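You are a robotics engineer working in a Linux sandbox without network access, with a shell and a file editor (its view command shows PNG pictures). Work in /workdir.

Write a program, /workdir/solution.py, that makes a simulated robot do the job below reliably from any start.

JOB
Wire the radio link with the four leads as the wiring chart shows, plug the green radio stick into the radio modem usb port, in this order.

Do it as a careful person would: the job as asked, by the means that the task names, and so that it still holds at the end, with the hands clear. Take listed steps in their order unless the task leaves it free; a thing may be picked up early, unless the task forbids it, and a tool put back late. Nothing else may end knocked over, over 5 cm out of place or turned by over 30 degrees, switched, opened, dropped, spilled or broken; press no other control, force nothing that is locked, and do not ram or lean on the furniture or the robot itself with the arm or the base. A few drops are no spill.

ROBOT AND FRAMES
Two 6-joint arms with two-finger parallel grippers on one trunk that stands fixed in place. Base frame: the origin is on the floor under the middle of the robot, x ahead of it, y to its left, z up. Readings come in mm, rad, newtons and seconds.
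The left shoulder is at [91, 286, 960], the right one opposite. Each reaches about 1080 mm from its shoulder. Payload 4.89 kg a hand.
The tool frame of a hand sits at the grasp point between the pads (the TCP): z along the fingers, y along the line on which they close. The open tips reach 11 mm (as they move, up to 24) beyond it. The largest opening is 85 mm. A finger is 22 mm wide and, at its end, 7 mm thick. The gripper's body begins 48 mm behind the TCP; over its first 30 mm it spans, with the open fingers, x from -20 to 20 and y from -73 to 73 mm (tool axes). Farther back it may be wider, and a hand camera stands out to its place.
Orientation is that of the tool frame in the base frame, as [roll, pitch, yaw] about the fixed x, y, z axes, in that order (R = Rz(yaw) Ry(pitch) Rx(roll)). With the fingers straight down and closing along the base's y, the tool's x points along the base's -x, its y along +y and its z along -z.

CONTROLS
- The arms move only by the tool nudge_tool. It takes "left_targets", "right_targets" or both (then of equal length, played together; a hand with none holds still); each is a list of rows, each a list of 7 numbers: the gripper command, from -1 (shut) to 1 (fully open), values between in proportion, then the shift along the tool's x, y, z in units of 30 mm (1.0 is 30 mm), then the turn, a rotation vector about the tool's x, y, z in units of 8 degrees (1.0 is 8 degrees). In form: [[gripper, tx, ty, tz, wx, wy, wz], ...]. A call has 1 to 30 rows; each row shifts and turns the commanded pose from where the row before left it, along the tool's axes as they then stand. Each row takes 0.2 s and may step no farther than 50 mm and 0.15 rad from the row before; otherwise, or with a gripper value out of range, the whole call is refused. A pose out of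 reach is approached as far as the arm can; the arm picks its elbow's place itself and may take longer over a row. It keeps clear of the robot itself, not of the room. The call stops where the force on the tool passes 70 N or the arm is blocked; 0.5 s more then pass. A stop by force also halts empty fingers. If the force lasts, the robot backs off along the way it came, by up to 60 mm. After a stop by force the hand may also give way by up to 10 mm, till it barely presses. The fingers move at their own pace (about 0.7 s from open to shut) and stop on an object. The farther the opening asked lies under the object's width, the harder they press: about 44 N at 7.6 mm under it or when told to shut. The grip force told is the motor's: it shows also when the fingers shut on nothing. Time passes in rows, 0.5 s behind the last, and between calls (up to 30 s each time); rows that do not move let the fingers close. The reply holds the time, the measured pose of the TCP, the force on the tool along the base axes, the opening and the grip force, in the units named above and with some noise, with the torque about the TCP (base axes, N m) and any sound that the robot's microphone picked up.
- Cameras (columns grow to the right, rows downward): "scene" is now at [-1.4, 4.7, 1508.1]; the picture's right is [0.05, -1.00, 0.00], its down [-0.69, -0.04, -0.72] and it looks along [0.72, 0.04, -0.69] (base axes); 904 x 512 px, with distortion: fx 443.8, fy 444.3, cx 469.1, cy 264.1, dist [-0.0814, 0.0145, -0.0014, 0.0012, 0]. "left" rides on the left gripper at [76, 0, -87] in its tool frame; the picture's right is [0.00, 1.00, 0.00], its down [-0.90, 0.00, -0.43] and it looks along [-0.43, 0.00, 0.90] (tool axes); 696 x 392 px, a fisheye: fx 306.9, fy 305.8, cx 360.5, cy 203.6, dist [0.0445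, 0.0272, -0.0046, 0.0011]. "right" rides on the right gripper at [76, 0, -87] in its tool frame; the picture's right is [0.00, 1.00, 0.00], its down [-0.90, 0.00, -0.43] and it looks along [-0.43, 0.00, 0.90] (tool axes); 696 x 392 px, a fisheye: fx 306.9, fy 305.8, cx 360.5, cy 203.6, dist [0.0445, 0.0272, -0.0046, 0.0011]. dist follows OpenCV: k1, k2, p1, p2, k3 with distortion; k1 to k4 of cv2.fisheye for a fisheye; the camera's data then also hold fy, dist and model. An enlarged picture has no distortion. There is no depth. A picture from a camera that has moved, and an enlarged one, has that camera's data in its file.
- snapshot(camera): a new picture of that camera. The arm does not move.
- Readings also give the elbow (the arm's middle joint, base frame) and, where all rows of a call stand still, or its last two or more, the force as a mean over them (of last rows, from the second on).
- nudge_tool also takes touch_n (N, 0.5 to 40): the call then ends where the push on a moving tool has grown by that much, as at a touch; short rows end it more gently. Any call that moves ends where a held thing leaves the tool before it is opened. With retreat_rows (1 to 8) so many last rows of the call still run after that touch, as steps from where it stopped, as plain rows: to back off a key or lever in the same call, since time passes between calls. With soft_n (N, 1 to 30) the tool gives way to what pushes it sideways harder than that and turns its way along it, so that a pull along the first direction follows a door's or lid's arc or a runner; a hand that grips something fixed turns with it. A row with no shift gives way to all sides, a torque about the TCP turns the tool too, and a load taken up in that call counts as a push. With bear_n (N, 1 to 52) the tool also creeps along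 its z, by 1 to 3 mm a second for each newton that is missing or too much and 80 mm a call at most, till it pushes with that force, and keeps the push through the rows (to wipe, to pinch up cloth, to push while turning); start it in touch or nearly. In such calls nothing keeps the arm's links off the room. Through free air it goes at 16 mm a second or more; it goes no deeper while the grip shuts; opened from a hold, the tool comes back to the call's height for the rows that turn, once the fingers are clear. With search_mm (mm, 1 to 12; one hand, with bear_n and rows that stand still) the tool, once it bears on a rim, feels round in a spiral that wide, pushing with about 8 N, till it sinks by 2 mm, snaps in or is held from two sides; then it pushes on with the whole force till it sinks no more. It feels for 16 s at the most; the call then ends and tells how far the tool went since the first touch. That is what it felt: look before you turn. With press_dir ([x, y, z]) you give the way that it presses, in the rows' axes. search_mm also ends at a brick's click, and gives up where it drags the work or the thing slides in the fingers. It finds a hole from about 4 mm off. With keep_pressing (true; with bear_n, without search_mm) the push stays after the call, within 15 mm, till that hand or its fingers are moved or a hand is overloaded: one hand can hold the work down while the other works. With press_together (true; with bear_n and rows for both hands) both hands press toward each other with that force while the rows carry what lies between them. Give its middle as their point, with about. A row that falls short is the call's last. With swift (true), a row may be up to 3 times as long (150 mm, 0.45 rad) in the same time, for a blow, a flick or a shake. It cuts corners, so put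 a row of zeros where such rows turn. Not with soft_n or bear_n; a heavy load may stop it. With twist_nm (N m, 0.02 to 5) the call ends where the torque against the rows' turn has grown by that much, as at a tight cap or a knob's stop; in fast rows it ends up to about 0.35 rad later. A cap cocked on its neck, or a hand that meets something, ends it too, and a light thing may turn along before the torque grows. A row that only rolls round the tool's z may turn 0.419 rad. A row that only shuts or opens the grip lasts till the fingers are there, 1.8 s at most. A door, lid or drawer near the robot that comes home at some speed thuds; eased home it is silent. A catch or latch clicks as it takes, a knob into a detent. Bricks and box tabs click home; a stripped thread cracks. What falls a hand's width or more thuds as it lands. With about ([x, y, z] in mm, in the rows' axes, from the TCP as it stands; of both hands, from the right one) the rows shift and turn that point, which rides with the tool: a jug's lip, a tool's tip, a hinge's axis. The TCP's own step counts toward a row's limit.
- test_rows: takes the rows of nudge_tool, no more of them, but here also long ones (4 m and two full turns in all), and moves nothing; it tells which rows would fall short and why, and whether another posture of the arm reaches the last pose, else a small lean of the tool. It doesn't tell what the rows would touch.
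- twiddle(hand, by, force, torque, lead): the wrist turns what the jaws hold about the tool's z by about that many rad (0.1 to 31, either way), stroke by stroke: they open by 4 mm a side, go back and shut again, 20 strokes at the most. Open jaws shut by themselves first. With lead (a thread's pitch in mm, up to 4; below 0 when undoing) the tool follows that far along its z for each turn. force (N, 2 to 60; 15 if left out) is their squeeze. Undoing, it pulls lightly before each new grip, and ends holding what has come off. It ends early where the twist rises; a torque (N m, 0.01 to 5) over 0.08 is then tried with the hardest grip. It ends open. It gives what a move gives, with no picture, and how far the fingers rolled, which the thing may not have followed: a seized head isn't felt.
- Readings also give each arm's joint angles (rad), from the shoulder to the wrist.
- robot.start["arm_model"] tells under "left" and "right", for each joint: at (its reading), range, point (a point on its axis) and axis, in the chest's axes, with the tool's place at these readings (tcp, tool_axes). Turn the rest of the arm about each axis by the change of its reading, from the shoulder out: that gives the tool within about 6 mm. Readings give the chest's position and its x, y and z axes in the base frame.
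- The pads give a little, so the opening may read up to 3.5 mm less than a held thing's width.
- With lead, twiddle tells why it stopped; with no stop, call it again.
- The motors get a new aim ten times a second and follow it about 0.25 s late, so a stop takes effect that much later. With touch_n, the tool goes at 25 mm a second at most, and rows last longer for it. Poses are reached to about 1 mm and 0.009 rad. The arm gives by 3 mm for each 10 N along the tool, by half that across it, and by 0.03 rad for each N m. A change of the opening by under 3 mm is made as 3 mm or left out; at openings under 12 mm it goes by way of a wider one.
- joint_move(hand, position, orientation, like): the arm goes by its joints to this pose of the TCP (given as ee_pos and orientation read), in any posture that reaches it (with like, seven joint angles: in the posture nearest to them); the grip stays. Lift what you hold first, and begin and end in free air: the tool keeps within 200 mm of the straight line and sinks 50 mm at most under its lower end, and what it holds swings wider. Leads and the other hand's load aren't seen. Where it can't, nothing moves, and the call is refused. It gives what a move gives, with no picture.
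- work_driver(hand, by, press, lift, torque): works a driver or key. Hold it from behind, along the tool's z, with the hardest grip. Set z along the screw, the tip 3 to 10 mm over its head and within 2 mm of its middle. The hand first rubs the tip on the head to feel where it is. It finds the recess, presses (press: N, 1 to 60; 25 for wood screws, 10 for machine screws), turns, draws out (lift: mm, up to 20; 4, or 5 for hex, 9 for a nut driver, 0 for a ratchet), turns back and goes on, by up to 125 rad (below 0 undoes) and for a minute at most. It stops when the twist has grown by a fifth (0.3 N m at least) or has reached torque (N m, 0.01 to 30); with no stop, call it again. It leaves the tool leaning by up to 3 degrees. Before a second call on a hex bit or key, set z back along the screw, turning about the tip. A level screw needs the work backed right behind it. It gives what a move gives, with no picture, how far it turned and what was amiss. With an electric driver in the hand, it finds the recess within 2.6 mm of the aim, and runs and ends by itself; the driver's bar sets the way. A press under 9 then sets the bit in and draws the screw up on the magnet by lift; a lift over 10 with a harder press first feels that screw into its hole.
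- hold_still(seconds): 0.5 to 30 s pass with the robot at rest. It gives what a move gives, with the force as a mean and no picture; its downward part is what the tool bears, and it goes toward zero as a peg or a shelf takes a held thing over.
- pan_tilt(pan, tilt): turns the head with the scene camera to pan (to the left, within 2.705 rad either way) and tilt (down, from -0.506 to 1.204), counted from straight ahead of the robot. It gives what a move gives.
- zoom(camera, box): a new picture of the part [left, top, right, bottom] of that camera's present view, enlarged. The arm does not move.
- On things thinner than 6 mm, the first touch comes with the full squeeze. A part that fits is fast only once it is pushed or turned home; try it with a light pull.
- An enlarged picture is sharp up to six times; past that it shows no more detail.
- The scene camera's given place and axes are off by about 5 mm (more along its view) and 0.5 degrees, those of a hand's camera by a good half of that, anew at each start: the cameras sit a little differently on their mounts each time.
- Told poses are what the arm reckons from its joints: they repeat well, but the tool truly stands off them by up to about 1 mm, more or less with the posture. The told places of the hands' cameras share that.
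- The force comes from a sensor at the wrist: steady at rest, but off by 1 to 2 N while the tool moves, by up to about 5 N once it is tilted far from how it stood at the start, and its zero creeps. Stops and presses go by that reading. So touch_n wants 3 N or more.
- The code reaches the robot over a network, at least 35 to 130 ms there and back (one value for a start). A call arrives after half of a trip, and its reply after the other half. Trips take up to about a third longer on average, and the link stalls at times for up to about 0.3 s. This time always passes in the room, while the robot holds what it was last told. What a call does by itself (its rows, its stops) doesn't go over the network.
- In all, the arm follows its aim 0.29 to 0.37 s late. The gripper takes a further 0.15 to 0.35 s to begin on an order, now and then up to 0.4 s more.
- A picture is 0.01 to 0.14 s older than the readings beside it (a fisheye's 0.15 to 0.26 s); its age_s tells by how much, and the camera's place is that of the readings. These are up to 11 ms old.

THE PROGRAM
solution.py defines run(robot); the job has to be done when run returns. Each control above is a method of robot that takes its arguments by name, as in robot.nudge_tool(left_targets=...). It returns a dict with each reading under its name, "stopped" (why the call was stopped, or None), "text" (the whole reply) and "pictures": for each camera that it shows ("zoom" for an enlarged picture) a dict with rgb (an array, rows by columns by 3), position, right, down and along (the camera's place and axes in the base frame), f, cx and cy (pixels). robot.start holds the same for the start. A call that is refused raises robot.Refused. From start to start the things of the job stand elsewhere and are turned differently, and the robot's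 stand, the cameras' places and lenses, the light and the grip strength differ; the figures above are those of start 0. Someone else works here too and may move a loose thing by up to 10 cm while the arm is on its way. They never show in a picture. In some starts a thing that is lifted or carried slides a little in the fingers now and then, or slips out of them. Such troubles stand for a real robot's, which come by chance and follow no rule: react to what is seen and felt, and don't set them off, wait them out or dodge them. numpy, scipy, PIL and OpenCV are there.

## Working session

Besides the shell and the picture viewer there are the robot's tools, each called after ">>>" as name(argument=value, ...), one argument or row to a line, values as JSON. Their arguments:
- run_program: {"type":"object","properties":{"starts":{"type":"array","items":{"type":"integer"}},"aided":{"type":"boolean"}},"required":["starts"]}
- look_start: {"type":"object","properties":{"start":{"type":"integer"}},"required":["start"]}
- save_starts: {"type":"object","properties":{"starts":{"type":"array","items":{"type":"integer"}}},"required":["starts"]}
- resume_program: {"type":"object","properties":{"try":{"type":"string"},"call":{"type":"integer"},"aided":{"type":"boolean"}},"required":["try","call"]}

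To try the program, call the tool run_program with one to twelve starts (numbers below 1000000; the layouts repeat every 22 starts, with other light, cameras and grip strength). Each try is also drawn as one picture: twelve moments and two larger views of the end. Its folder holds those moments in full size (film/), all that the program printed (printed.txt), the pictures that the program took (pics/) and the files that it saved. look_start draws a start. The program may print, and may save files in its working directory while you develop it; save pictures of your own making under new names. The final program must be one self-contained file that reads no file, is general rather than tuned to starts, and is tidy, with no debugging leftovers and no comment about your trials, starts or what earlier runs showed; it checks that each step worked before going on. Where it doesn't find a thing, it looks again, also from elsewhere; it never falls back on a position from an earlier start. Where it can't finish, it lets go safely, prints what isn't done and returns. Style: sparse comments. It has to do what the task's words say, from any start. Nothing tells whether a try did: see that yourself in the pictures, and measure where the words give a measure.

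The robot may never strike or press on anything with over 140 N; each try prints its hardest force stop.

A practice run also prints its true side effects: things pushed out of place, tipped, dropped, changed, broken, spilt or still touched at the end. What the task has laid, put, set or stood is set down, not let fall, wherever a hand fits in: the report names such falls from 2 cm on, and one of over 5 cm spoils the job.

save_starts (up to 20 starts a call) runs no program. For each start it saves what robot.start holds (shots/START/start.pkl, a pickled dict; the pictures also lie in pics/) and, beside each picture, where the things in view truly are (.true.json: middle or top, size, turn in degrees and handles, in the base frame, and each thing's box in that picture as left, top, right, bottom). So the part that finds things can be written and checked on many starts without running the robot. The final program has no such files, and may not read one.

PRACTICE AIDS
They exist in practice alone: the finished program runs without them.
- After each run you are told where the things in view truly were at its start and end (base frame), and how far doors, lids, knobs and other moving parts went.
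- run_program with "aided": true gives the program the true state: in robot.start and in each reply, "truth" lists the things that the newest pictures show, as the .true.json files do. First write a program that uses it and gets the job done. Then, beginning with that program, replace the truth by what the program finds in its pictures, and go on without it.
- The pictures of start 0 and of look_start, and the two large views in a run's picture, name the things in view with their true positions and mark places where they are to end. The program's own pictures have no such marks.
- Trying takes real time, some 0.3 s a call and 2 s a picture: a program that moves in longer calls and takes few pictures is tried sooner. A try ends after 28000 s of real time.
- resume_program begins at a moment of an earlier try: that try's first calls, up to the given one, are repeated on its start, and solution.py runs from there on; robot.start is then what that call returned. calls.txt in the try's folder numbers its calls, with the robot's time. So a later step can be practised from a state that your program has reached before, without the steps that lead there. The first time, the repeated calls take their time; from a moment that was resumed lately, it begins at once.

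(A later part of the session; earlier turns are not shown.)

```bash
cd /workdir && cat src/d_hand.py src/e_plugs.py src/f_cell.py
```

```text
BENCH_FRONT, BENCH_BACK, BENCH_RIGHT, BENCH_LEFT = -300.0, 200.0, -335.0, 535.0
DEVICE_BOXES = [((0, m - w / 2, 0), (DEVICE_DEPTH, m + w / 2, h)) for (m, w, _, _), h in zip(DEVICES, (75, 80, 80, 80, 80))]
ROW_LEFT, ROW_RIGHT = DEVICE_BOXES[0][1][1], DEVICE_BOXES[-1][0][1]
FURNITURE = [((172, -160, 94), (260, 411, 420)), ((172, -120, 0), (260, 368, 420)),  # the chart and its posts
             ((-330, 563, -800), (260, 1100, 112)), ((40, 600, 0), (260, 1100, 270)),  # the drawer unit and its bins
             ((210, -2000, -800), (400, 2000, 2000))]  # the wall
OBSTACLES = np.array(DEVICE_BOXES + FURNITURE, float)


def corners(low, high):
    return np.array(list(itertools.product(*zip(low, high))), float)


def tip_length(gap):
    """How far the fingertips reach beyond the TCP."""
    return np.sqrt(57.5 ** 2 - (gap / 2 - 5.7) ** 2) - 33.2


def solid(*ends):
    """A six-sided solid from its two ends, each as (half its size along x, least y, most y, z)."""
    return np.array([[[(x, y, z) for x in (-w, w)] for y in (y0, y1)] for w, y0, y1, z in ends], float)


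def finger_parts(gap):
    """The fingers, their links and the palm in the tool frame."""
    g, t, wide, knuckle = gap / 2, tip_length(gap), 62.5 + 0.135 * gap, -63 - 0.27 * gap
    half = [solid((11, g, g + 7.5, t), (11, g, g + 7.5, t - 38)),
            solid((8, g, g + 14, t - 6), (8, g, g + 15.5, t - 38)),
            solid((13.5, g + 3, g + 20, t - 38), (13.5, g + 6, g + 32, t - 48)),
            solid((13.5, g + 16, g + 32, t - 48), (13.5, wide - 16, wide, knuckle + 2)),
            solid((13.5, 30, wide, knuckle + 2), (13.5, 30, wide, knuckle - 8)),
            solid((19.5, g + 1, g + 14, t - 38), (19.5, 6, 20, -80)),
            solid((20, 0, 22, -48), (20, 0, 44, -84)), solid((20, 0, 44, -84), (20, 0, 40, -105))]
    return half + [part * [1, -1, 1] for part in half]


@functools.lru_cache
def hand_points(gap):
    """Points all over the hand: the fingers, the round body, the camera on its bracket and the block opposite."""
    body = [solid((38.5, 0, 0, -104), (38.5, 0, 0, -200)) @ rot(UP * turn) for turn in np.arange(6) * np.pi / 6]
    extras = [corners(*box).reshape(2, 2, 2, 3) for box in
              (((68, -12, -118), (100, 12, -84)), ((38, -6, -128), (70, 6, -104)), ((-56, -20, -122), (-30, 20, -83)))]
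    blend = np.linspace([1, 0], [0, 1], 5)
    points = np.einsum("ai,bj,ck,nijkx->nabcx", blend, blend, blend[::2], finger_parts(gap) + body + extras)
    return np.unique(points.reshape(-1, 3).round(1), axis=0)


def clearance(points):
    """Least distance from points of the bench frame to the devices and the furniture."""
    beyond = np.maximum(OBSTACLES[:, None, 0] - points, points - OBSTACLES[:, None, 1])
    return (np.linalg.norm(np.maximum(beyond, 0), axis=-1) + np.minimum(beyond.max(-1), 0)).min()


def fill_hull(mask, pixels):
    hull = cv2.convexHull(np.float32(np.clip(pixels, -20000, 20000)).reshape(-1, 2))
    cv2.fillConvexPoly(mask, np.int32(np.round(hull * 16)), 1, shift=4)


def hand_mask(view, gap):
    """Where a hand camera's picture shows the hand itself."""
    mask = np.zeros(view.rgb.shape[:2], np.uint8)
    tool = view.told * CAMERA.inv()
    for part in finger_parts(gap):
        fill_hull(mask, view.project(tool(part.reshape(-1, 3))))
    return mask



def finger_offset(view, tool):
    """How far to the side a hand camera's data put the middle between the open fingers."""
    ys = np.arange(-350, 351) * 0.2
    faces, _ = view.sample(tool(FINGER_MIDDLE + grid(0, ys, np.arange(-15, 13, 0.5))))
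    edges = abs(ndimage.gaussian_filter1d(np.log(faces.mean(-1) + 8), 1.5, axis=0, order=1))
    edges = np.median(edges, axis=1) * (abs(ys) > 36)
    return (np.convolve(edges, edges)[640:761].argmax() - 60) * 0.1

CORD_LENGTH, CORD_RADIUS = 340.0, 2.4


def rings(*stations):
    """Points on a round thing along x, given as pairs (x, radius)."""
    turn = np.arange(16) * np.pi / 8
    return np.concatenate([np.c_[np.full(16, x), r * np.cos(turn), r * np.sin(turn)] for x, r in stations])


class Shape:
    """A plug in its own frame: the origin in the middle of its body, x towards its nose."""

    def __init__(self, body, rounding, nose, tail):
        self.half = np.array(body) / 2
        front = self.half[0]
        self.tip, self.end = front + nose[0], -front - tail[-1][0]
        ball = np.array([v for v in itertools.product((-1, 0, 1), repeat=3) if any(v)], float)
        ball *= rounding / np.linalg.norm(ball, axis=1, keepdims=True)
        self.body = (corners(rounding - self.half, self.half - rounding)[:, None] + ball).reshape(-1, 3)
        self.nose = corners((front, -nose[1] / 2, -nose[2] / 2), (self.tip, nose[1] / 2, nose[2] / 2))
        self.tail = rings(*[(-front - x, radius) for x, radius in tail])
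        self.cord = rings((self.end + 1, CORD_RADIUS), (self.end - 9, CORD_RADIUS))


BOOT, ANTENNA = ((0, 5.2), (10.2, 3.05)), ((0, 4.5), (22.6, 4.5), (24, 3))
NETWORK = Shape((31.7, 16, 15), 1.6, (13, 12, 8), BOOT)
SHAPES = {"blue": NETWORK, "yellow": NETWORK,
          "red": Shape((31.4, 15.9, 15), 3.3, (14, 3.5, 3.5), BOOT),
          "black": Shape((31.4, 15.75, 14.8), 3.3, (10, 5.5, 5.5), BOOT),
          "green": Shape((44, 20, 16), 2.6, (12, 12, 4.5), ANTENNA)}
LEADS = ("black", "yellow", "blue", "red")


def seat(colour, port):
    return Pose(PORTS[port][0] - [SHAPES[colour].half[0], 0, 0])


def tints(image):
    """From a logarithmic picture, for each colour one that rises by about 1 from the bench to that colour."""
    r, g, b = np.moveaxis(image, -1, 0)
    return {"blue": (b - np.maximum(r, g)) / 0.42, "red": (r - np.maximum(g, b)) / 0.85,
            "yellow": (np.minimum(r, g) - b) / 0.8, "green": (g - np.maximum(r, b)) / 0.5,
            "black": -np.maximum(np.maximum(r, g), b)}


def colour_maps(view, bench):
    """For each colour a picture that is about 1 on things of that colour and 0 elsewhere."""
    scale = view.focal[0] * max(-view.pose.R[2, 2], 0.4) / (view.pose.p[2] - bench.p[2])
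    image = log_colour(view.rgb, float(np.clip(0.25 * scale, 0.6, 1.3)))
    top = grid(np.arange(BENCH_FRONT, 150, 4), np.arange(BENCH_RIGHT, BENCH_LEFT, 4), 0)
    values, seen = view.sample(bench(top), image)
    seen &= ~behind_devices(bench.inv()(view.pose.p), top)
    values = values[seen] if seen.sum() > 30 else image.reshape(-1, 3)
    tint = values - values.mean(1, keepdims=True)
    grey = np.linalg.norm(tint - np.median(tint, axis=0), axis=1) < 0.15
    maps = tints(image - np.float32(np.median(values[grey] if grey.any() else values, axis=0)))
    dark = maps.pop("black")
    small = cv2.resize(dark, None, fx=min(1, 0.5 / scale), fy=min(1, 0.5 / scale), interpolation=cv2.INTER_AREA)
    around = cv2.morphologyEx(small, cv2.MORPH_OPEN, disc(11))
    around = cv2.resize(cv2.GaussianBlur(np.maximum(around, -0.15), (0, 0), 2), dark.shape[::-1])
    maps["black"] = (dark - around - 0.4) / 0.5 - 2 * np.clip(np.max(list(maps.values()), axis=0) - 0.3, 0, 1)
    return {name: np.clip(value, 0, 1.3).astype(np.float32) for name, value in maps.items()}


def behind_devices(eye, points):
    """Which points of the bench frame are hidden from eye by a device."""
    hidden = np.zeros(points.shape[:-1], bool)
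    way = np.where(abs(points - eye) < 1e-6, 1e-6, points - eye)
    for low, high in np.array(DEVICE_BOXES):
        a, b = (low - 2 - eye) / way, (high + 2 - eye) / way
        hidden |= np.minimum(a, b).max(-1) < np.minimum(np.maximum(a, b).min(-1), 1)
    return hidden


class Plan:
    """Colour maps of the bench top as seen from above, in cells of 1 mm."""

    def __init__(self, low, high):
        self.low = np.array(low, float)
        self.points = grid(np.arange(low[0], high[0]), np.arange(low[1], high[1]), 0)
        self.source = np.full(self.points.shape[:2], -1)
        self.high = {name: np.zeros(self.source.shape, np.float32) for name in SHAPES}
        self.flat = {name: np.zeros(self.source.shape, np.float32) for name in SHAPES}
        self.eyes = []
        self.views = []  # DEBUG

    def add(self, view, bench, hidden, radius=np.inf):
        """Enters what the view shows within radius of the point under the camera."""
        maps, eye = colour_maps(view, bench), bench.inv()(view.pose.p)
        self.views.append(view)  # DEBUG
        for layer, height in ((self.flat, 2.5), (self.high, 7.5)):
            points = self.points + UP * height
            covered, seen = view.sample(bench(points), hidden)
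            seen &= (covered == 0) & ~behind_devices(eye, points) & (np.linalg.norm((points - eye)[..., :2], axis=-1) < radius)
            for name in layer:
                layer[name][seen] = view.sample(bench(points), maps[name])[0][seen]
            x, y = self.points[..., 0], self.points[..., 1]
            layer["black"][(x < BENCH_FRONT + 2) | (y < BENCH_RIGHT + 2) | (y > BENCH_LEFT - 4)
                           | (x > -3) & (y > ROW_RIGHT - 3) & (y < ROW_LEFT + 3)] = 0
        self.source[seen] = len(self.eyes)
        self.eyes.append(eye)

    def read(self, layer, points):
        return ndimage.map_coordinates(layer, np.moveaxis(points[..., :2] - self.low, -1, 0), order=1, mode="nearest")

    def outline(self, colour, at, heading, size=45):
        """Weights that favour the plug's own outline and disfavour a band around it."""
        shape, frame = SHAPES[colour], Pose.level([*at, 7.5], heading)
        inner, spared = (np.zeros((2 * size + 1,) * 2, np.uint8) for _ in range(2))
        tails = [] if colour == "green" else [(inner, shape.tail), (inner, shape.cord)]
        stub = rings((shape.end, 3), (shape.end - 18, 9))
        eye = self.eyes[int(self.read(self.source, at[None])[0])]
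        for mask, part in [(inner, shape.body), (spared, stub), (spared, shape.nose), *tails]:
            ray = frame(part) - eye
            flat = eye + ray * ((7.5 - eye[2]) / ray[:, 2:])
            fill_hull(mask, flat[:, 1::-1] - at[::-1] + size)
        band = (cv2.dilate(inner, np.ones((9, 9), np.uint8)) > 0) & (inner == 0) & (spared == 0)
        core = cv2.erode(inner, np.ones((3, 3), np.uint8))
        return np.float32(core / max(core.sum(), 1) - band / band.sum()), inner

    def find(self, colour, count):
        """Up to count plugs of a colour as (fit, pose in the bench frame), the clearest first."""
        pad = 60
        image = np.pad(np.minimum(self.high[colour], 1), pad)
        if colour == "black":
            others = np.uint8(np.max([self.high[name] for name in SHAPES if name != colour], axis=0) > 0.5)
            shade = cv2.dilate(cv2.morphologyEx(others, cv2.MORPH_OPEN, disc(5)), disc(11))
            image *= np.pad(1 - np.float32(0.5) * shade, pad, constant_values=1)
        cords = np.pad(cv2.dilate(np.minimum(self.high["black" if colour == "green" else colour], 1), disc(4)), pad)
        blobs, found = cv2.GaussianBlur(image, (0, 0), 5), []
        for _ in range(count + 4):
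            i, j = np.unravel_index(blobs.argmax(), blobs.shape)
            if blobs[i, j] < 0.4:
                break
            at, best = self.low + [i - pad, j - pad], None
            for heading in np.radians(np.arange(0, 360, 10)):
                weights, inner = self.outline(colour, at, heading)
                match = cv2.matchTemplate(image[i - 55:i + 56, j - 55:j + 56], weights, cv2.TM_CCORR)
                a, b = np.unravel_index(match.argmax(), match.shape)
                fit = rank = match[a, b]
                behind = [i + a - 10, j + b - 10] - np.outer(np.arange(32, 46), unit(heading)[:2])
                rank += 0.2 * ndimage.map_coordinates(cords, behind.T, order=1).mean()
                if best is None or rank > best[0]:
                    best = rank, fit, heading, i + a - 10, j + b - 10, inner
            _, fit, heading, a, b, inner = best
            cv2.circle(blobs, (int(j), int(i)), 11, 0, -1)
            if fit > 0.35:
                found.append((fit, Pose.level([*(self.low + [a - pad, b - pad]), SHAPES[colour].half[2]], heading)))
                for layer in (image, blobs):
                    layer[a - 45:a + 46, b - 45:b + 46] *= 1 - cv2.dilate(inner, np.ones((3, 3), np.uint8))
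        return sorted(found, key=lambda f: -f[0])[:count]

    def cord(self, colour, plugs):
        """The middle line of the cord between two plugs, or as far as it shows from one, in steps of 5 mm."""
        own = cv2.GaussianBlur(np.minimum(self.flat[colour], 1), (0, 0), 1.2)
        others = cv2.dilate(np.max([self.flat[name] for name in LEADS if name != colour], axis=0), disc(2))
        crossing = (others > 0.5) & (cv2.dilate(own, disc(7)) > 0.5)
        cost = 1 + 25 * np.clip(1 - own / 0.8, 0, 1) ** 2 * np.where(crossing, 0.35, 1)
        ends = [plug([SHAPES[colour].end, 0, 0])[:2] for plug in plugs]
        path = cheapest_path(cost[::2, ::2], (ends - self.low + 1) / 2, 0.52 * CORD_LENGTH) * 2.0 + self.low
        return resample(ndimage.gaussian_filter1d(resample(path, 1), 4, axis=0, mode="nearest"), 5)


def contour(view, colour, pose, hidden):
    """Points of the plug (its own frame) on its visible outline, their normals in the picture, and which are black."""
    shape = SHAPES[colour]
    parts = [shape.body, shape.tail]
    covers = {"green": [], "black": [shape.cord, shape.nose]}.get(colour, [shape.cord])
    scale = view.focal[0] / np.linalg.norm(pose.p - view.pose.p)
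    hulls = [cv2.convexHull(np.float32(view.project(pose(part)))) for part in parts + covers]
    found = [np.zeros((0, 6))]
    for k, part in enumerate(parts):
        pixels = view.project(pose(part))
        ring = cv2.convexHull(np.float32(pixels), returnPoints=False).ravel()
        lengths = np.r_[0, np.cumsum(np.linalg.norm(pixels[np.roll(ring, -1)] - pixels[ring], axis=1))]
        for s in np.arange(0, lengths[-1], 0.8 * scale):
            n = np.searchsorted(lengths, s, "right") - 1
            a, b, w = ring[n], ring[(n + 1) % len(ring)], (s - lengths[n]) / (lengths[n + 1] - lengths[n])
            pixel, edge = pixels[a] * (1 - w) + pixels[b] * w, pixels[b] - pixels[a]
            normal = np.array([edge[1], -edge[0]]) / np.linalg.norm(edge)
            normal *= np.sign(normal @ (pixel - pixels.mean(0)))
            beside = pixel + normal * scale
            if view.inside(beside) and not hidden[int(beside[1]), int(beside[0])] and all(
                    cv2.pointPolygonTest(h, tuple(map(float, pixel)), True) < -0.7 * scale
                    for m, h in enumerate(hulls) if m != k):
                found.append(np.r_[part[a] * (1 - w) + part[b] * w, normal, colour == "black" or colour == "green" and k])
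    found = np.vstack(found)
    return found[:, :3], found[:, 3:5], found[:, 5:] > 0, scale


def edge_lines(view, images, colour, pose, hidden, reach):
    """The outline's points and normals, and how sharp an edge lies at each step (mm) along the normals."""
    points, normals, black, scale = contour(view, colour, pose, hidden)
    steps = np.arange(-round(reach * 10), round(reach * 10) + 1) * 0.1
    line = view.project(pose(points))[:, None] + steps[:, None] * scale * normals[:, None]
    tint, shade = (ndimage.map_coordinates(images[name], [line[..., 1], line[..., 0]], order=1, mode="nearest")
                   for name in (colour, "black"))
    values = np.where(black, -np.exp(-shade) / np.exp(-shade).mean(1, keepdims=True), tint)
    blur = max(2.0, 7 / scale)
    fall = -3.5 * blur * ndimage.gaussian_filter1d(values, blur, axis=1, order=1, mode="nearest")
    return points, normals / scale, steps, np.where(black, np.maximum(fall, -0.5 * fall) / 0.3, fall / 0.5)


def fit_plug(view, colour, start, spread, hidden, least):
    """Lays the plug's outline on the picture's edges, within spread of start.

    Gives the pose and the share of the outline that matches, counting it as at least so many points long.
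    """
    images = tints(log_colour(view.rgb, 0.7))
    spread, x, share = np.array(spread, float), np.zeros(6), 0.0

    def shifts(x, points, normals, pose):
        return ((view.project(start.varied(x * spread)(points)) - view.project(pose(points))) * normals).sum(1)

    loosest = np.argsort(spread * [1, 1, 1, 8, 25, 25])[-3:]
    for span in (1.0, 0.25):
        pose = start.varied(x * spread)
        points, normals, steps, sharp = edge_lines(view, images, colour, pose, hidden, 14 * span)
        if len(points) < 15:
            return start, 0.0
        sharp = ndimage.maximum_filter1d(np.clip(sharp, 0, 1), 13 if span == 1 else 7, axis=1)
        slopes = np.array([shifts(x + 0.05 * np.eye(6)[k], points, normals, pose) / 0.05 for k in loosest])
        trials = grid(*[np.linspace(-span, span, 19 if span == 1 else 11)] * 3).reshape(-1, 3)
        index = np.clip(np.round((trials @ slopes - steps[0]) * 10).astype(int), 0, len(steps) - 1)
        score = sharp[np.arange(len(points)), index].mean(1) - 0.02 * ((trials + x[loosest]) ** 2).sum(1)
        x[loosest] += trials[score.argmax()]
    for reach in (1.6, 1.0, 0.8):
        pose = start.varied(x * spread)
        points, normals, steps, sharp = edge_lines(view, images, colour, pose, hidden, reach + 0.4)
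        k = (sharp * np.maximum(1 - 0.6 * (steps / reach) ** 2, 0)).argmax(1)
        good = sharp[np.arange(len(k)), k] > 0.35
        if good.sum() < 12:
            return pose, 0.0

        def misses(x):
            return shifts(x, points[good], normals[good], pose) - steps[k[good]]

        def cost(x):
            e = misses(x) / (0.25 * reach)
            return np.r_[0.5 * e / np.sqrt(1 + e * e / 2), 2 * x]

        x = optimize.least_squares(cost, x).x
        share = (abs(misses(x)) < 0.5).sum() / max(len(points), least)
    return start.varied(x * spread), share


SURVEY = {  # the port row's y, the hand's heading and its lean in degrees
    "left": ((60, 0, 45), (60, -20, 15), (200, -35, 40), (230, 35, 40), (300, 0, 10)),
    "right": ((40, 0, 45), (40, 20, 15), (-60, 35, 40), (-120, -35, 40), (-150, 0, 10)),
}


class Cell:
    """The robot at its bench. Poses are in the bench frame unless they come from an arm."""

    def __init__(self, robot):
        self.robot = robot
        self.arms = {side: Arm(robot, side) for side in ("left", "right")}
        self.pictures = dict(robot.start["pictures"])
        self.mounts = {camera: np.zeros(6) for camera in self.pictures}
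        self.offsets = {side: finger_offset(View(self.pictures[side]), arm.pose) for side, arm in self.arms.items()}
        self.sightings, self.homes, self.bench = [], {}, None
        self.plugged = {}

    def where(self, arm):
        return self.bench.inv() * arm.pose

    def reach(self, arm, tool):
        """Millimetres to spare when the arm holds its hand there."""
        spare, _, _, links = arm.posture(self.bench * tool)
        links = self.bench.inv()(links)
        return min(spare, 90 - links[:, 0].max(), clearance(links[3:]) - 45)

    def room(self, arm, tools, gap):
        """The least distance of the hand from the devices and the furniture; negative if it is out of reach."""
        if not all(self.reach(arm, tool) > 8 for tool in tools):
            return -np.inf
        return min(clearance(tool(hand_points(gap))) for tool in tools)

    def move(self, arm, *tools, **options):
        arm.move(*(self.bench * tool for tool in tools), **options)

    def travel(self, arm, goal):
        """Takes the empty hand to goal over everything that is on the bench, with the other one at home."""
        for other in self.arms.values():
            if other is not arm:
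                self.go_home(other)
        self.hop(arm, goal)

    def hop(self, arm, goal):
        start, points = self.where(arm), hand_points(round(arm.opening))
        turn = rotvec(start.R.T @ goal.R)
        floor = min(start.p[2], goal.p[2], 70) if np.linalg.norm(goal.p - start.p) < 120 else 90
        for height in (floor, 130, 170, 240):
            a, b = (Pose([*p.p[:2], max(p.p[2], height)], p.R) for p in (start, goal))
            way = [Pose(a.p + (b.p - a.p) * t, a.R @ rot(turn * t)) for t in np.linspace(0, 1, 25)]
            room = [clearance(p(points)) for p in way]
            if min(room) >= min(15, room[0] - 1, room[-1] - 1):
                break
        self.move(arm, a, b, goal)

    def go_home(self, arm):
        home = self.homes[arm.side]
        if np.linalg.norm(arm.pose.p - home.p) > 10:
            try:
                self.hop(arm, self.bench.inv() * home)
            except Trouble:
                arm.follow([arm.pose.shifted(UP * max(170 - self.where(arm).p[2], 10))])
                arm.jump(home)

    def find_home(self, arm):
        """A place for the hand that leaves the bench in the scene camera's view and the arm off the wall."""
        for azimuth in np.radians(np.arange(30, -41, -5)) * (1 if arm.side == "left" else -1):
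            home = Pose(arm.base + 370 * unit(azimuth) + arm.offset * unit(azimuth + np.pi / 2) + 170 * UP,
                        tool_axes(azimuth, 0))
            if self.bench.inv()(arm.posture(home)[3])[:, 0].max() < 70:
                break
        return home

    def look(self, camera, points=None):
        """A new picture, enlarged to just show the points if there are any."""
        if points is None:
            self.pictures[camera] = self.robot.snapshot(camera=camera)["pictures"][camera]
            return View(self.pictures[camera], self.mounts[camera])
        whole = View(self.pictures[camera], self.mounts[camera])
        if camera in self.arms:
            whole.pose = (self.arms[camera].pose * CAMERA).varied(self.mounts[camera])
        pixels, size = whole.project(self.bench(points)), whole.rgb.shape[1::-1]
        low = np.clip(pixels.min(0), 0, np.subtract(size, 40))
        high = np.clip(pixels.max(0), low + 39, np.subtract(size, 1))
        reply = self.robot.zoom(camera=camera, box=[int(v) for v in (*low, *high)])
        keep(reply)
        return View(reply["pictures"]["zoom"], self.mounts[camera])

    def note_ports(self, camera, view):
        """Improves the bench's place and the camera's mount by the ports in the view."""
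        names = [name for name, (point, _, _) in PORTS.items()
                 if camera == "scene" or np.linalg.norm(self.bench(point) - view.pose.p) < 330]
        known = any(camera == sighting[0] for sighting in self.sightings)
        reach, depths = (8, (-5, 0, 5)) if known else (30, range(-20, 21, 5))
        pixels = find_ports(view, self.bench, reach, names, (0,) if camera == "scene" else depths) if names else {}
        trace("ports", camera, len(pixels))
        # Only all the ports of a device together rule out a slip by one port.
        if len(pixels) >= 2 if known else any(all(port[0] in pixels for port in device[3]) for device in DEVICES[1:3]):
            self.sightings.append((camera, view, pixels))
            self.bench, mounts, _ = fit_bench(self.bench, self.sightings, self.offsets)
            self.mounts.update(mounts)

    def scene_views(self):
        for arm in self.arms.values():
            self.go_home(arm)
        return [self.look("scene", corners((BENCH_FRONT - 80, y, 0), (20, y + 320, PORT_HEIGHT + 15)))
                for y in np.linspace(BENCH_RIGHT - 10, BENCH_LEFT - 310, 3)]

    def plugged_mask(self, view):
        mask = np.zeros(view.rgb.shape[:2], np.uint8)
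        for port, colour in self.plugged.items():
            fill_hull(mask, view.project(self.bench(PORTS[port][0] + corners((-45, -12, -11), (0, 12, 11)))))
        return mask

    def overview(self):
        plan = Plan((BENCH_FRONT - 100, BENCH_RIGHT - 40), (BENCH_BACK, BENCH_LEFT + 25))
        for view in sorted(self.scene_views(), key=lambda view: view.focal[0]):
            plan.add(view, self.bench, self.plugged_mask(view))
        show(plan, self)
        return plan

    def look_down(self, plan, x, y):
        """Adds to the plan what a hand's camera sees from above this place."""
        for lean, arm in itertools.product((0.0, 0.3, 0.6), self.arms.values()):
            axes = tool_axes(0, lean)
            tool = Pose([x, y, 0] - axes @ (CAMERA.p + 290 * CAMERA.R[:, 2]), axes)
            if self.room(arm, [tool], 85) > 15:
                arm.opening = 85.0
                self.travel(arm, tool)
                view = self.look(arm.side)
                plan.add(view, self.bench, hand_mask(view, arm.gap) | self.plugged_mask(view), 330)
                show(plan, self)
                return

    def survey(self):
        """Finds the bench and adjusts all three cameras on its ports."""
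        self.bench = locate_bench(View(self.pictures["scene"]))
        for pan, tilt in ((0.15, 0.8), (0.6, 0.8), (-0.3, 0.8)):
            if self.bench is None:
                self.robot.pan_tilt(pan=pan, tilt=tilt)
                self.bench = locate_bench(self.look("scene"))
        if self.bench is None:
            raise Trouble("the devices of the radio link were not found")
        self.homes = {side: self.find_home(arm) for side, arm in self.arms.items()}
        for side, arm in self.arms.items():
            arm.move(self.homes[side])
        self.note_ports("scene", self.look("scene"))
        for view in self.scene_views():
            self.note_ports("scene", view)
        for side, arm in self.arms.items():
            for y, heading, lean in SURVEY[side]:
                axes = tool_axes(*np.radians([heading, lean]))
                tool = Pose([0, y, PORT_HEIGHT] - axes @ (CAMERA.p + 220 * CAMERA.R[:, 2]), axes)
                if self.reach(arm, tool) > 15:
                    self.travel(arm, tool)
                    self.note_ports(side, self.look(side))
            if sum(side == sighting[0] for sighting in self.sightings) < 2:
                raise Trouble(f"the {side} hand's camera did not see the ports")
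        trace("bench", self.bench.p, np.degrees(self.bench.heading), *[np.r_[m[:3], m[3:] * 1000] for m in self.mounts.values()])
```

```bash
cd /workdir && cat src/g_leads.py src/h_hand.py
```

```text
OPEN, NARROW, PINCH_OPEN = 38.0, 28.0, 20.0
LAID_WIDTH, LAID_END, LAID_PULL, HOME_SLACK = 120.0, -270.0, 24.0, 24.0
SLOTS = range(int(BENCH_RIGHT) + 85, int(BENCH_LEFT) - 80, 10)


def plug_discs(colour, plug):
    """The plug as discs (x, y, radius) on the bench."""
    shape = SHAPES[colour]
    xs = np.arange(shape.end + 3, shape.tip - 2, 4)
    return np.c_[plug(np.outer(xs, [1, 0, 0]))[:, :2], np.where(abs(xs) < shape.half[0] - 3, shape.half[1], 5)]


def loop_discs(ports):
    """Where the cord of a lead that is plugged in at both ends hangs."""
    left, right = (PORTS[port][0][1] for port in ports)
    line = [(0, left), (-150, left), (-180, (left + right) / 2), (-150, right), (0, right)]
    line = resample(np.array(line), 5)
    return np.c_[line, np.full(len(line), 6)]


def touching(discs, others):
    """Which of the discs touch one of the others."""
    return (np.linalg.norm(discs[:, None, :2] - others[:, :2], axis=-1) < discs[:, None, 2] + others[:, 2]).any(1)


def finger_room(discs, point, heading, opening):
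    """How far the discs keep from the open fingers and what lies between them."""
    local = abs((discs[:, :2] - point[:2]) @ rot(UP * heading)[:2, :2]) - [11, opening / 2 + 8]
    return np.min(np.linalg.norm(np.maximum(local, 0), axis=1) + np.minimum(local.max(1), 0) - discs[:, 2], initial=99)


class Lead:
    """A loose lead with the one or two of its plugs that are in sight; its cord runs from the first."""

    def __init__(self, plan, colour, plugs):
        self.colour, self.plugs, self.cord = colour, plugs, plan.cord(colour, plugs)
        self.sense = 1 if cv2.contourArea(np.float32(self.cord), True) > 0 else -1
        self.shown = plan.read(ndimage.maximum_filter(np.minimum(plan.flat[colour], 1), 3), self.cord)
        self.cord_discs = np.c_[self.cord, np.full(len(self.cord), CORD_RADIUS)]
        self.plug_discs = [plug_discs(colour, plug) for plug in self.plugs]
        self.discs = np.concatenate([self.plug_discs[0][::-1], self.cord_discs, *self.plug_discs[1:]])
        self.span = (self.discs[:, 1] - self.discs[:, 2]).min(), (self.discs[:, 1] + self.discs[:, 2]).max()

    def hidden_by(self, plan, other):
        """How much of the lead's middle line shows the other's colour where they meet."""
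        line = resample(np.c_[self.discs[:, :2], touching(self.discs, other.discs)], 1)
        line = line[line[:, 2] > 0.3]
        own, others = (np.minimum(plan.read(plan.flat[lead.colour], line), 1) for lead in (self, other))
        return np.maximum(others - own, 0).sum()

    def pinches(self, discs, failures):
        """Places to take the cord as (point, anticlockwise heading, length of the longer side), the best first."""
        found, n = [], len(self.cord)
        length = 5.0 * (n - 1) if len(self.plugs) == 2 else CORD_LENGTH
        for k in range(11, min(n - 4, round(length / 5) - 10)):
            way = self.sense * (self.cord[k + 2] - self.cord[k - 2])
            heading, near = np.arctan2(way[1], way[0]), min(5.0 * k, length - 5.0 * k)
            around = np.concatenate([discs, *self.plug_discs, self.cord_discs[:k - 6], self.cord_discs[k + 7:]])
            room = max(finger_room(around, self.cord[k] + off * unit(heading + np.pi / 2)[:2], heading, PINCH_OPEN) - abs(off) / 2
                       for off in (-4, 0, 4))
            side, shown = max(CORD_LENGTH - near, CORD_LENGTH / 2), self.shown[k - 3:k + 4].min()
            doubt = 3 * max(8 - room, 0) + 150 * (room < 1) + 500 * max(0.6 - shown, 0)
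            doubt += sum(6 * max(30 - np.linalg.norm(self.cord[k] - point[:2]), 0) for point in failures)
            if shown > 0.2 and room > -8:
                found.append((side + doubt, np.r_[self.cord[k], CORD_RADIUS], heading, side))
        return [f[1:] for f in sorted(found, key=lambda f: f[0])]

    def ready(self, home, discs):
        """Whether it lies in front of its ports with both plugs free to be taken."""
        if len(self.plugs) < 2:
            return False
        for k, plug in enumerate(self.plugs):
            around = np.concatenate([discs, self.plug_discs[1 - k], self.cord_discs[6:-6]])
            if abs(plug.heading) > 1.0 or finger_room(around, plug.p, plug.heading, NARROW) < 2:
                return False
        return home - 115 < self.span[0] and self.span[1] < home + 115 and abs(np.mean(self.span) - home) < 45


def pinch(point, heading, tilt=0.0):
    """The tool's pose with a cord at point, running along heading between the ends of the pads."""
    axes = rot([0, -tilt, 0]) @ tool_axes(heading, 0)
    return Pose(point - axes[:, 2] * (tip_length(5) - CORD_RADIUS), axes)


def cord_path(cell, arm, way, heading):
    """Poses that take a pinched cord along a way, tilting the hand where the reach is short, or None."""
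    tools = []
    for point in way:
        tilts = np.arange(0, min(0.01 * point[2], 0.8), 0.07)
        tools.append(next((tool for tool in (pinch(point, heading, tilt) for tilt in tilts)
                           if cell.reach(arm, tool) > 14), None))
        if tools[-1] is None:
            return None
    return tools if cell.room(arm, tools[::2] + tools[-1:], PINCH_OPEN) > 8 else None


def hanging_height(cell, side):
    return side + (95 if cell.plugged else 65)


def lifting(cell, lead, point, side):
    """An arc up and over the plugs, so that they leave the bench without being dragged."""
    over = np.mean([*(plug.p[:2] for plug in lead.plugs), lead.cord[-1]][:2], axis=0)
    over = np.array([np.clip(over[0], BENCH_FRONT + 70, -60), np.clip(over[1], SLOTS[0], SLOTS[-1]), point[2]])
    arc = [over + (point - over) * np.cos(u) + UP * side * np.sin(u) for u in np.linspace(0, np.pi / 2, 9)]
    return [*arc, np.r_[over[:2], hanging_height(cell, side)]]


def laying(cell, slot, side, cramped=0):
    """An arc down and towards the robot, then a short pull that leaves the lead flat and without strain."""
    end = np.array([min(LAID_END + 12 * cramped, -40 - side - LAID_PULL), slot, CORD_RADIUS + 7.5])
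    arc = [end + [LAID_PULL + (side - 20) * (1 - np.sin(u)), 0, (side - 3) * np.cos(u)] for u in np.linspace(0, np.pi / 2, 9)]
    return [np.r_[arc[0][:2], hanging_height(cell, side)], *arc, end]


def splay(side):
    """How much farther a lead may spread to one side when it is held off its middle."""
    return 1.3 * max(side - CORD_LENGTH / 2 - 5, 0)


def sorting(spans, covers, homes, ready, slots, blocked):
    """The shortest list of moves (colour, slot) that leaves each lead by itself in front of its ports, or None.

    covers lists pairs (upper, lower). slots tells where a lead can go and with what splay,
    by its colour or by the slot it was laid in.
    """
    colours = list(spans)

    def astray(state):
        return sum(colour not in ready if slot is None else abs(slot - homes[colour]) > HOME_SLACK
                   for colour, slot in zip(colours, state))

    start, count, done = (None,) * len(colours), itertools.count(), set()
    queue = [(0, 0, 0, start, [])]
    while queue and len(done) < 20000:
        _, _, cost, state, moves = heapq.heappop(queue)
        if not astray(state):
            return moves
        if state in done:
            continue
        done.add(state)
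        places = dict(zip(colours, state))
        for k, colour in enumerate(colours):
            taken = blocked + [spans[c] if s is None else (s - LAID_WIDTH / 2 - 6, s + LAID_WIDTH / 2 + 6)
                               for c, s in places.items() if c != colour]
            splays = slots[colour if places[colour] is None else places[colour]]
            gaps = {s: min((max(low - s, s - high) for low, high in taken), default=999) - LAID_WIDTH / 2 for s in splays}
            free = {s: 0.008 * min(abs(s - homes[colour]), HOME_SLACK) + 0.015 * (splays[s] + max(14 + splays[s] - gap, 0))
                    for s, gap in gaps.items() if gap > 0}
            edges = [s for s in free if s - SLOTS.step not in free or s + SLOTS.step not in free]
            at_home = sorted((s for s in free if abs(s - homes[colour]) <= HOME_SLACK), key=free.get)
            covered = sum(places[top] is None and places[colour] is None for top, under in covers if under == colour)
            for slot in set(edges + at_home[:1]):
                after = state[:k] + (slot,) + state[k + 1:]
                spent = cost + 1 + 6 * covered + free[slot]
                heapq.heappush(queue, (spent + 1.2 * astray(after), next(count), spent, after, moves + [(colour, slot)]))
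    return None


def gathering(spans, covers, ready, slots, blocked):
    """Where the leads lie too far spread to be sorted: the move that takes up the most room and covers the least."""
    moves = []
    for colour, (low, high) in spans.items():
        taken = np.array(blocked + [span for c, span in spans.items() if c != colour] + [(0, 0)])
        covered = sum(under == colour for _, under in covers)
        for slot in slots[colour]:
            overlap = np.minimum(taken[:, 1], slot + LAID_WIDTH / 2) - np.maximum(taken[:, 0], slot - LAID_WIDTH / 2)
            moves.append((np.maximum(overlap, 0).sum() + 400 * covered + 200 * (colour in ready) - (high - low), colour, slot))
    return [min(moves)[1:]] if moves else None


HOVER, CARRY_HEIGHT, STROKE = 45.0, 53.0, 40.0
LIGHT_PUSH, FIRM_PUSH = 15.0, 46.0
ON_BENCH = (9, 9, 2, 0.15, 0.08, 0.35)  # how far a fit may go from its start: mm along x, y, z and rad about them
IN_HAND = (6, 0.7, 4, 0.03, 0.2, 0.04)
IN_PORT = (6, 3, 3, 0.05, 0.05, 0.05)


def grip_of(colour, lean, scant=False):
    """Where a plug sits in the tool frame, with the fingertips just short of its underside or else far up and ahead."""
    c, s, tip, half = np.cos(lean), np.sin(lean), tip_length(20), SHAPES[colour].half
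    back = max(tip * s + 11 * c - half[0] + 5, 18 * s - 8 * scant)
    return Pose([-back, 0, tip * c + 11 * s + 1.2 + 2.5 * scant - half[2]], tool_axes(0, lean)).inv()


def behind(colour, end, lean, tilt, skew):
    """Where a plug lies in the tool frame when the outside of the shut fingers is 6 mm off one of its ends."""
    shape = SHAPES[colour]
    axes = rot([0, -lean, 0]) @ rot([-tilt, 0, 0]) @ tool_axes(-np.pi / 2, 0)
    edge = np.array([[-11, -7.5, tip_length(0)], [11, -7.5, tip_length(0)]]) @ axes.T
    tool = Pose(np.array([12.5 + 11 * np.tan(lean), 0, 2 - shape.half[2]]) - [*edge.mean(0)[:2], edge[:, 2].min()], axes)
    corner = [shape.end, 0, 0] if end else [shape.tip, np.clip(40 * skew, -5, 5), 0]
    return (Pose.level(corner, end + skew) * tool).inv()


def shoved(plug, grip, stroke):
    """The tool's way down behind a plug and on; it rises a little, as the slanting finger would else wedge the plug."""
    tool = plug * grip.inv()
    return [tool.shifted(UP * 22), tool, tool.shifted(plug.R @ stroke + UP * 2)]


def carrying(colour, plug, port):
    """The plug's way from where it lies to just in front of the port, round the devices and over the cords."""
    front = seat(colour, port).shifted([SHAPES[colour].half[0] - SHAPES[colour].tip - 6, 0, 1])
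    x, y, _ = plug.p
    lane = min(x, -75), max(y, ROW_LEFT + 16 + 40 * abs(np.sin(plug.heading))) if x > 0 and y > 0 else y
    return [*(Pose.level([*point, CARRY_HEIGHT], plug.heading) for point in ((x, y), (x, lane[1]), lane)),
            *(Pose([x, front.p[1], CARRY_HEIGHT]) for x in (max(lane[0], -110), front.p[0] - 10)), front]


class Hand:
    """What one arm does with plugs and cords."""

    def __init__(self, cell, arm):
        self.cell, self.arm = cell, arm
        self.colour = self.grip = self.sighted = self.hanging = None

    @property
    def tool(self):
        return self.cell.where(self.arm)

    @property
    def plug(self):
        return self.tool * self.grip

    def guarded(self, *tools, force=8.0, step=20.0):
        """Moves slowly and ends at a touch; tells whether the way was free."""
        stopped = self.arm.follow([self.cell.bench * tool for tool in tools], step, touch_n=force)
        return not stopped and np.linalg.norm(self.tool.p - tools[-1].p) < 7

    def fit(self, colour, guess, spread, shifts=((0,) * 6,), enough=0.7):
        """The plug near guess as a close-up shows it, or None."""
        bench, best = self.cell.bench, (None, 0.0)
        view = self.cell.look(self.arm.side, guess(corners((-50, -32, -7), (42, 32, 8))))
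        hidden = hand_mask(view, self.arm.gap)
        least = 0.8 * len(contour(view, colour, bench * guess, hidden)[0])
        stash("fit", view, colour, bench * guess, spread, shifts, self.arm.gap)
        for shift in shifts:
            found = fit_plug(view, colour, bench * guess.varied(np.array(shift, float)), spread, hidden, least)
            if found[1] > best[1] + 0.04:
                best = found
            if best[1] > 0.9:
                break
        trace("fit", colour, best[1], best[0] and (guess.inv() * bench.inv() * best[0]).p,
              best[0] and np.degrees(rotvec((guess.inv() * bench.inv() * best[0]).R)))
        return bench.inv() * best[0] if best[1] > enough else None

    def hover_over(self, colour, guess, grip):
        """Goes over the plug and gives its pose as seen from there."""
        starts = [(x, y, 0, 0, 0, turn + flip) for flip in (0, np.pi) for x, y, turn in
                  ((0, 0, 0), (0, 10, 0), (0, -10, 0), (12, 0, 0), (-12, 0, 0), (4, 12, -0.5), (4, -12, 0.5))]
        self.cell.travel(self.arm, (guess * grip.inv()).shifted(UP * HOVER))
        plug = self.fit(colour, guess, ON_BENCH, starts)
        if plug is None:
            raise Trouble(f"the {colour} plug is not where it was seen")
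        return Pose.level([*plug.p[:2], guess.p[2]], plug.heading)

    def close_on(self, colour, plug, grip):
        """Comes down round the plug and shuts in stages, which tells if anything else is between the pads."""
        arm, tool, width = self.arm, plug * grip.inv(), 2 * SHAPES[colour].half[1]
        if self.cell.room(arm, [tool], round(arm.opening)) < 0.5:
            raise Trouble(f"there is no room for the hand at the {colour} plug")
        self.cell.move(arm, tool.shifted(UP * 22), exact=True)
        if not self.guarded(tool, force=5) and self.tool.p[2] > tool.p[2] + 2:
            raise Trouble(f"something is in the fingers' way at the {colour} plug")
        arm.fingers(width + 6)
        arm.fingers(width + 1.5)
        trace("staged", arm.gap, arm.squeeze)
        if arm.squeeze < 2.5 or arm.gap < width + 0.7:
            arm.fingers(0)
        trace("shut", arm.gap, arm.squeeze)
        if arm.opening > 0 or abs(arm.gap - width) > 1.6:
            raise Trouble(f"the fingers did not close cleanly on the {colour} plug")
        self.colour, self.grip = colour, self.square(self.tool.inv() * plug)
        self.sighted = self.sight_grip(self.grip)

    @staticmethod
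    def square(grip):
        """The same place in the hand, but centred between the pads and flat against them."""
        return Pose(grip.p * [1, 0, 1], rot([0, np.arctan2(-grip.R[2, 0], grip.R[0, 0]), 0]))

    def sight_grip(self, expected):
        plug = self.fit(self.colour, self.tool * expected, IN_HAND, enough=0.45)
        if plug is None:
            raise Trouble(f"the {self.colour} plug is not properly in the hand")
        return self.square(self.tool.inv() * plug)

    def mind_slide(self):
        """Looks whether the plug has slid in the fingers and allows for it; tells whether it had."""
        sighted = self.sight_grip(self.sighted)
        outline = [CAMERA.inv()(grip(SHAPES[self.colour].body)) for grip in (self.sighted, sighted)]
        moved = np.linalg.norm(np.subtract(*[p[:, :2] / p[:, 2:] for p in outline]), axis=1).mean() * outline[0][:, 2].mean()
        slide = self.sighted.inv() * sighted
        trace("slide", moved, slide.p, np.degrees(rotvec(slide.R)))
        if moved < 0.9:
            return False
        self.grip, self.sighted = self.grip * slide, sighted
        return True

    def carry(self, *plugs):
        tools = [plug * self.grip.inv() for plug in plugs]
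        if self.cell.room(self.arm, tools, round(self.arm.gap)) < 0.5:
            raise Trouble(f"the {self.colour} plug sits badly in the hand")
        if not self.guarded(*tools, force=8):
            raise Trouble(f"the {self.colour} plug was caught or lost on its way")

    def let_go(self):
        """Opens a little and draws the fingers out the way they point."""
        self.arm.fingers(max(self.arm.gap + 11, min(self.arm.opening, OPEN)))
        self.colour = self.grip = self.hanging = None
        tool = self.tool
        self.arm.follow([self.cell.bench * tool.shifted(UP * up - tool.R[:, 2] * out) for out, up in ((22, 0), (30, 18))], 15)

    def press(self, force, **options):
        """Pushes the held plug along its axis; tells whether it clicked home."""
        self.arm.call([STILL] * 5, press_dir=list(self.grip.R[:, 0]), bear_n=force, **options)
        trace("pushed", force, bool(options), self.arm.heard("snap"), self.plug.p - seat(self.colour, self.port).p)
        return self.arm.heard("snap")

    def entered(self):
        return self.plug.p[0] + SHAPES[self.colour].tip > 4

    def push_home(self, port, feel=False):
        """Pushes the nose into the port, feeling for it if need be, and then home; tells whether it clicked."""
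        self.port = port  # DEBUG
        clicked = not feel and self.press(LIGHT_PUSH)
        if not clicked and not self.entered():
            clicked = self.press(LIGHT_PUSH, search_mm=4)
        if clicked or self.entered() and self.press(FIRM_PUSH):
            self.cell.plugged[port] = self.colour
            self.let_go()
        return port in self.cell.plugged

    def plug_in(self, port):
        *way, front = carrying(self.colour, self.plug, port)
        self.carry(*way)
        for attempt, lower in enumerate((0.0, 0.0, 1.5)):
            for _ in range(3):
                self.mind_slide()
                self.carry(front)
                if not self.mind_slide():
                    break
            self.cell.move(self.arm, front.shifted([4, 0, -lower]) * self.grip.inv(), step=10, exact=True)
            if self.push_home(port, feel=attempt == 1):
                return
            self.guarded(self.tool.shifted([front.p[0] - 6 - self.plug.p[0], 0, 0]), force=35, step=8)
        raise Trouble(f"the {self.colour} plug did not click into {port}")

    def set_down(self, place):
        self.carry(*carrying(self.colour, self.plug, STICK_PORT)[:3], Pose([*place.p[:2], CARRY_HEIGHT]))
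        self.guarded(place.shifted(UP * -1) * self.grip.inv(), force=4, step=8)
        self.let_go()

    def inspect(self, colour, port):
        """The plug in the port as a close-up from over it shows it, or None."""
        return self.fit(colour, seat(colour, port), IN_PORT, [(0,) * 6, (-6, 0, 0, 0, 0, 0)])

    def sees_empty(self, port):
        view = self.cell.look(self.arm.side, PORTS[port][0] + corners((0, -30, -25), (0, 30, 25)))
        return port in find_ports(view, self.cell.bench, 4, [port])

    def spot_cord(self, colour, point, heading):
        """Where a close-up shows the cord that passes near point, set off so far that the fingers miss other cords."""
        view = self.cell.look(self.arm.side, point + corners((-55, -55, 0), (55, 55, 0)))
        stash("cord", view, colour, point, heading, self.cell.bench)
        shown = np.float32(1 - hand_mask(view, self.arm.gap))
        maps = {name: np.minimum(image, 1) * shown for name, image in colour_maps(view, self.cell.bench).items()}
        images = maps.pop(colour), np.max(list(maps.values()), axis=0)
        shifts, found = np.arange(-50, 50.1, 0.5), []
        for turn in np.arange(-0.4, 0.41, 0.1):
            points = self.cell.bench(Pose.level(point, heading + turn)(grid(np.arange(-11, 12), shifts, 0)))
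            own, others = (view.sample(points, image)[0].mean(0) for image in images)
            match = ndimage.uniform_filter1d(own, 9) - 0.004 * abs(shifts) - (abs(shifts) > 34)
            for off in np.arange(-5, 6):
                shift = shifts[match.argmax()] + off
                beyond = abs(shifts - shift) - PINCH_OPEN / 2
                blocked = others[beyond < 9].sum() + own[(beyond > -1) & (beyond < 9)].sum()
                found.append((match.max() - 0.1 * abs(turn) - 0.02 * abs(off) - 0.1 * blocked, match.max(), shift, turn))
        score, match, shift, turn = max(found)
        trace("cord", colour, score, match, shift, turn)
        if match < 0.45:
            raise Trouble(f"the {colour} cord is not where it was seen")
        return Pose.level(point, heading + turn)([0, shift, 0]), heading + turn

    def transfer(self, colour, point, heading, lift, lay):
        """Pinches the cord, lifts the whole lead and lays it down again."""
        cell, arm = self.cell, self.arm
        arm.opening = PINCH_OPEN
        for _ in range(2):
            cell.travel(arm, pinch(point, heading).shifted(UP * HOVER))
            guess, (point, heading) = point, self.spot_cord(colour, point, heading)
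            if np.linalg.norm(point - guess) < 9:
                break
        tool = pinch(point, heading)
        cell.move(arm, tool.shifted(UP * HOVER), tool.shifted(UP * 12))
        droop = np.clip(0.15 * (BENCH_FRONT - 12 - point[0]), 0, 5)
        self.guarded(tool.shifted(UP * (-3 - droop)), force=3.5, step=4)
        trace("tips", self.tool.p[2] - tool.p[2])
        if self.tool.p[2] > tool.p[2] + 2.5:
            raise Trouble(f"something is in the fingers' way at the {colour} cord")
        self.hanging = lift[::-1]
        arm.fingers(0)
        trace("pinched", arm.gap, arm.squeeze)
        if not 1.2 < arm.gap < 5.5:
            raise Trouble(f"the fingers did not close cleanly on the {colour} cord")
        if not self.guarded(*lift[1:], force=8):
            raise Trouble(f"the {colour} lead was caught or lost as it was lifted")
        self.hanging = lay
        cell.move(arm, lay[0], step=25)
        cell.move(arm, *lay[1:], step=15)
        arm.opening = OPEN
        self.let_go()

    def shove(self, colour, plug, grip, stroke):
        """Comes down behind a plug with the fingers shut and pushes it; gives its likely new pose."""
        above, down, end = shoved(plug, grip, stroke)
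        if self.cell.room(self.arm, [above, down, end], 0) < 0.5:
            raise Trouble(f"there is no room for the hand at the {colour} plug")
        self.cell.move(self.arm, above, exact=True)
        if not self.guarded(down, force=5):
            raise Trouble(f"something is in the fingers' way at the {colour} plug")
        self.guarded(end, force=12)
        went = (self.tool.p - down.p) * [1, 1, 0]
        back = went * -6 / max(np.linalg.norm(went), 6)
        self.cell.move(self.arm, self.tool.shifted(back + UP * 3), self.tool.shifted(back + UP * HOVER), step=15)
        return plug.shifted((went + back) / 2)

    def give_up(self):
        """Sets down what is still in the hand and rises."""
        if self.hanging and self.arm.gap > 0.7:
            nearest = np.argmin([np.linalg.norm(tool.p - self.tool.p) for tool in self.hanging])
            self.guarded(*self.hanging[nearest:], force=5)
        elif self.colour and self.arm.gap > 8:
            tool, plug = self.tool, self.plug
            if plug.p[0] > -70 and plug.p[1] < ROW_LEFT:
                self.guarded(tool.shifted([-70 - plug.p[0], 0, 0]), force=30)
            self.guarded(self.tool.shifted(UP * (SHAPES[self.colour].half[2] - plug.p[2])), force=4)
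        if self.arm.opening == 0 or self.tool.p[2] < 70:
            if self.hanging and self.cell.room(self.arm, [self.tool], round(OPEN)) > 3:
                self.arm.opening = OPEN
            self.let_go()
```

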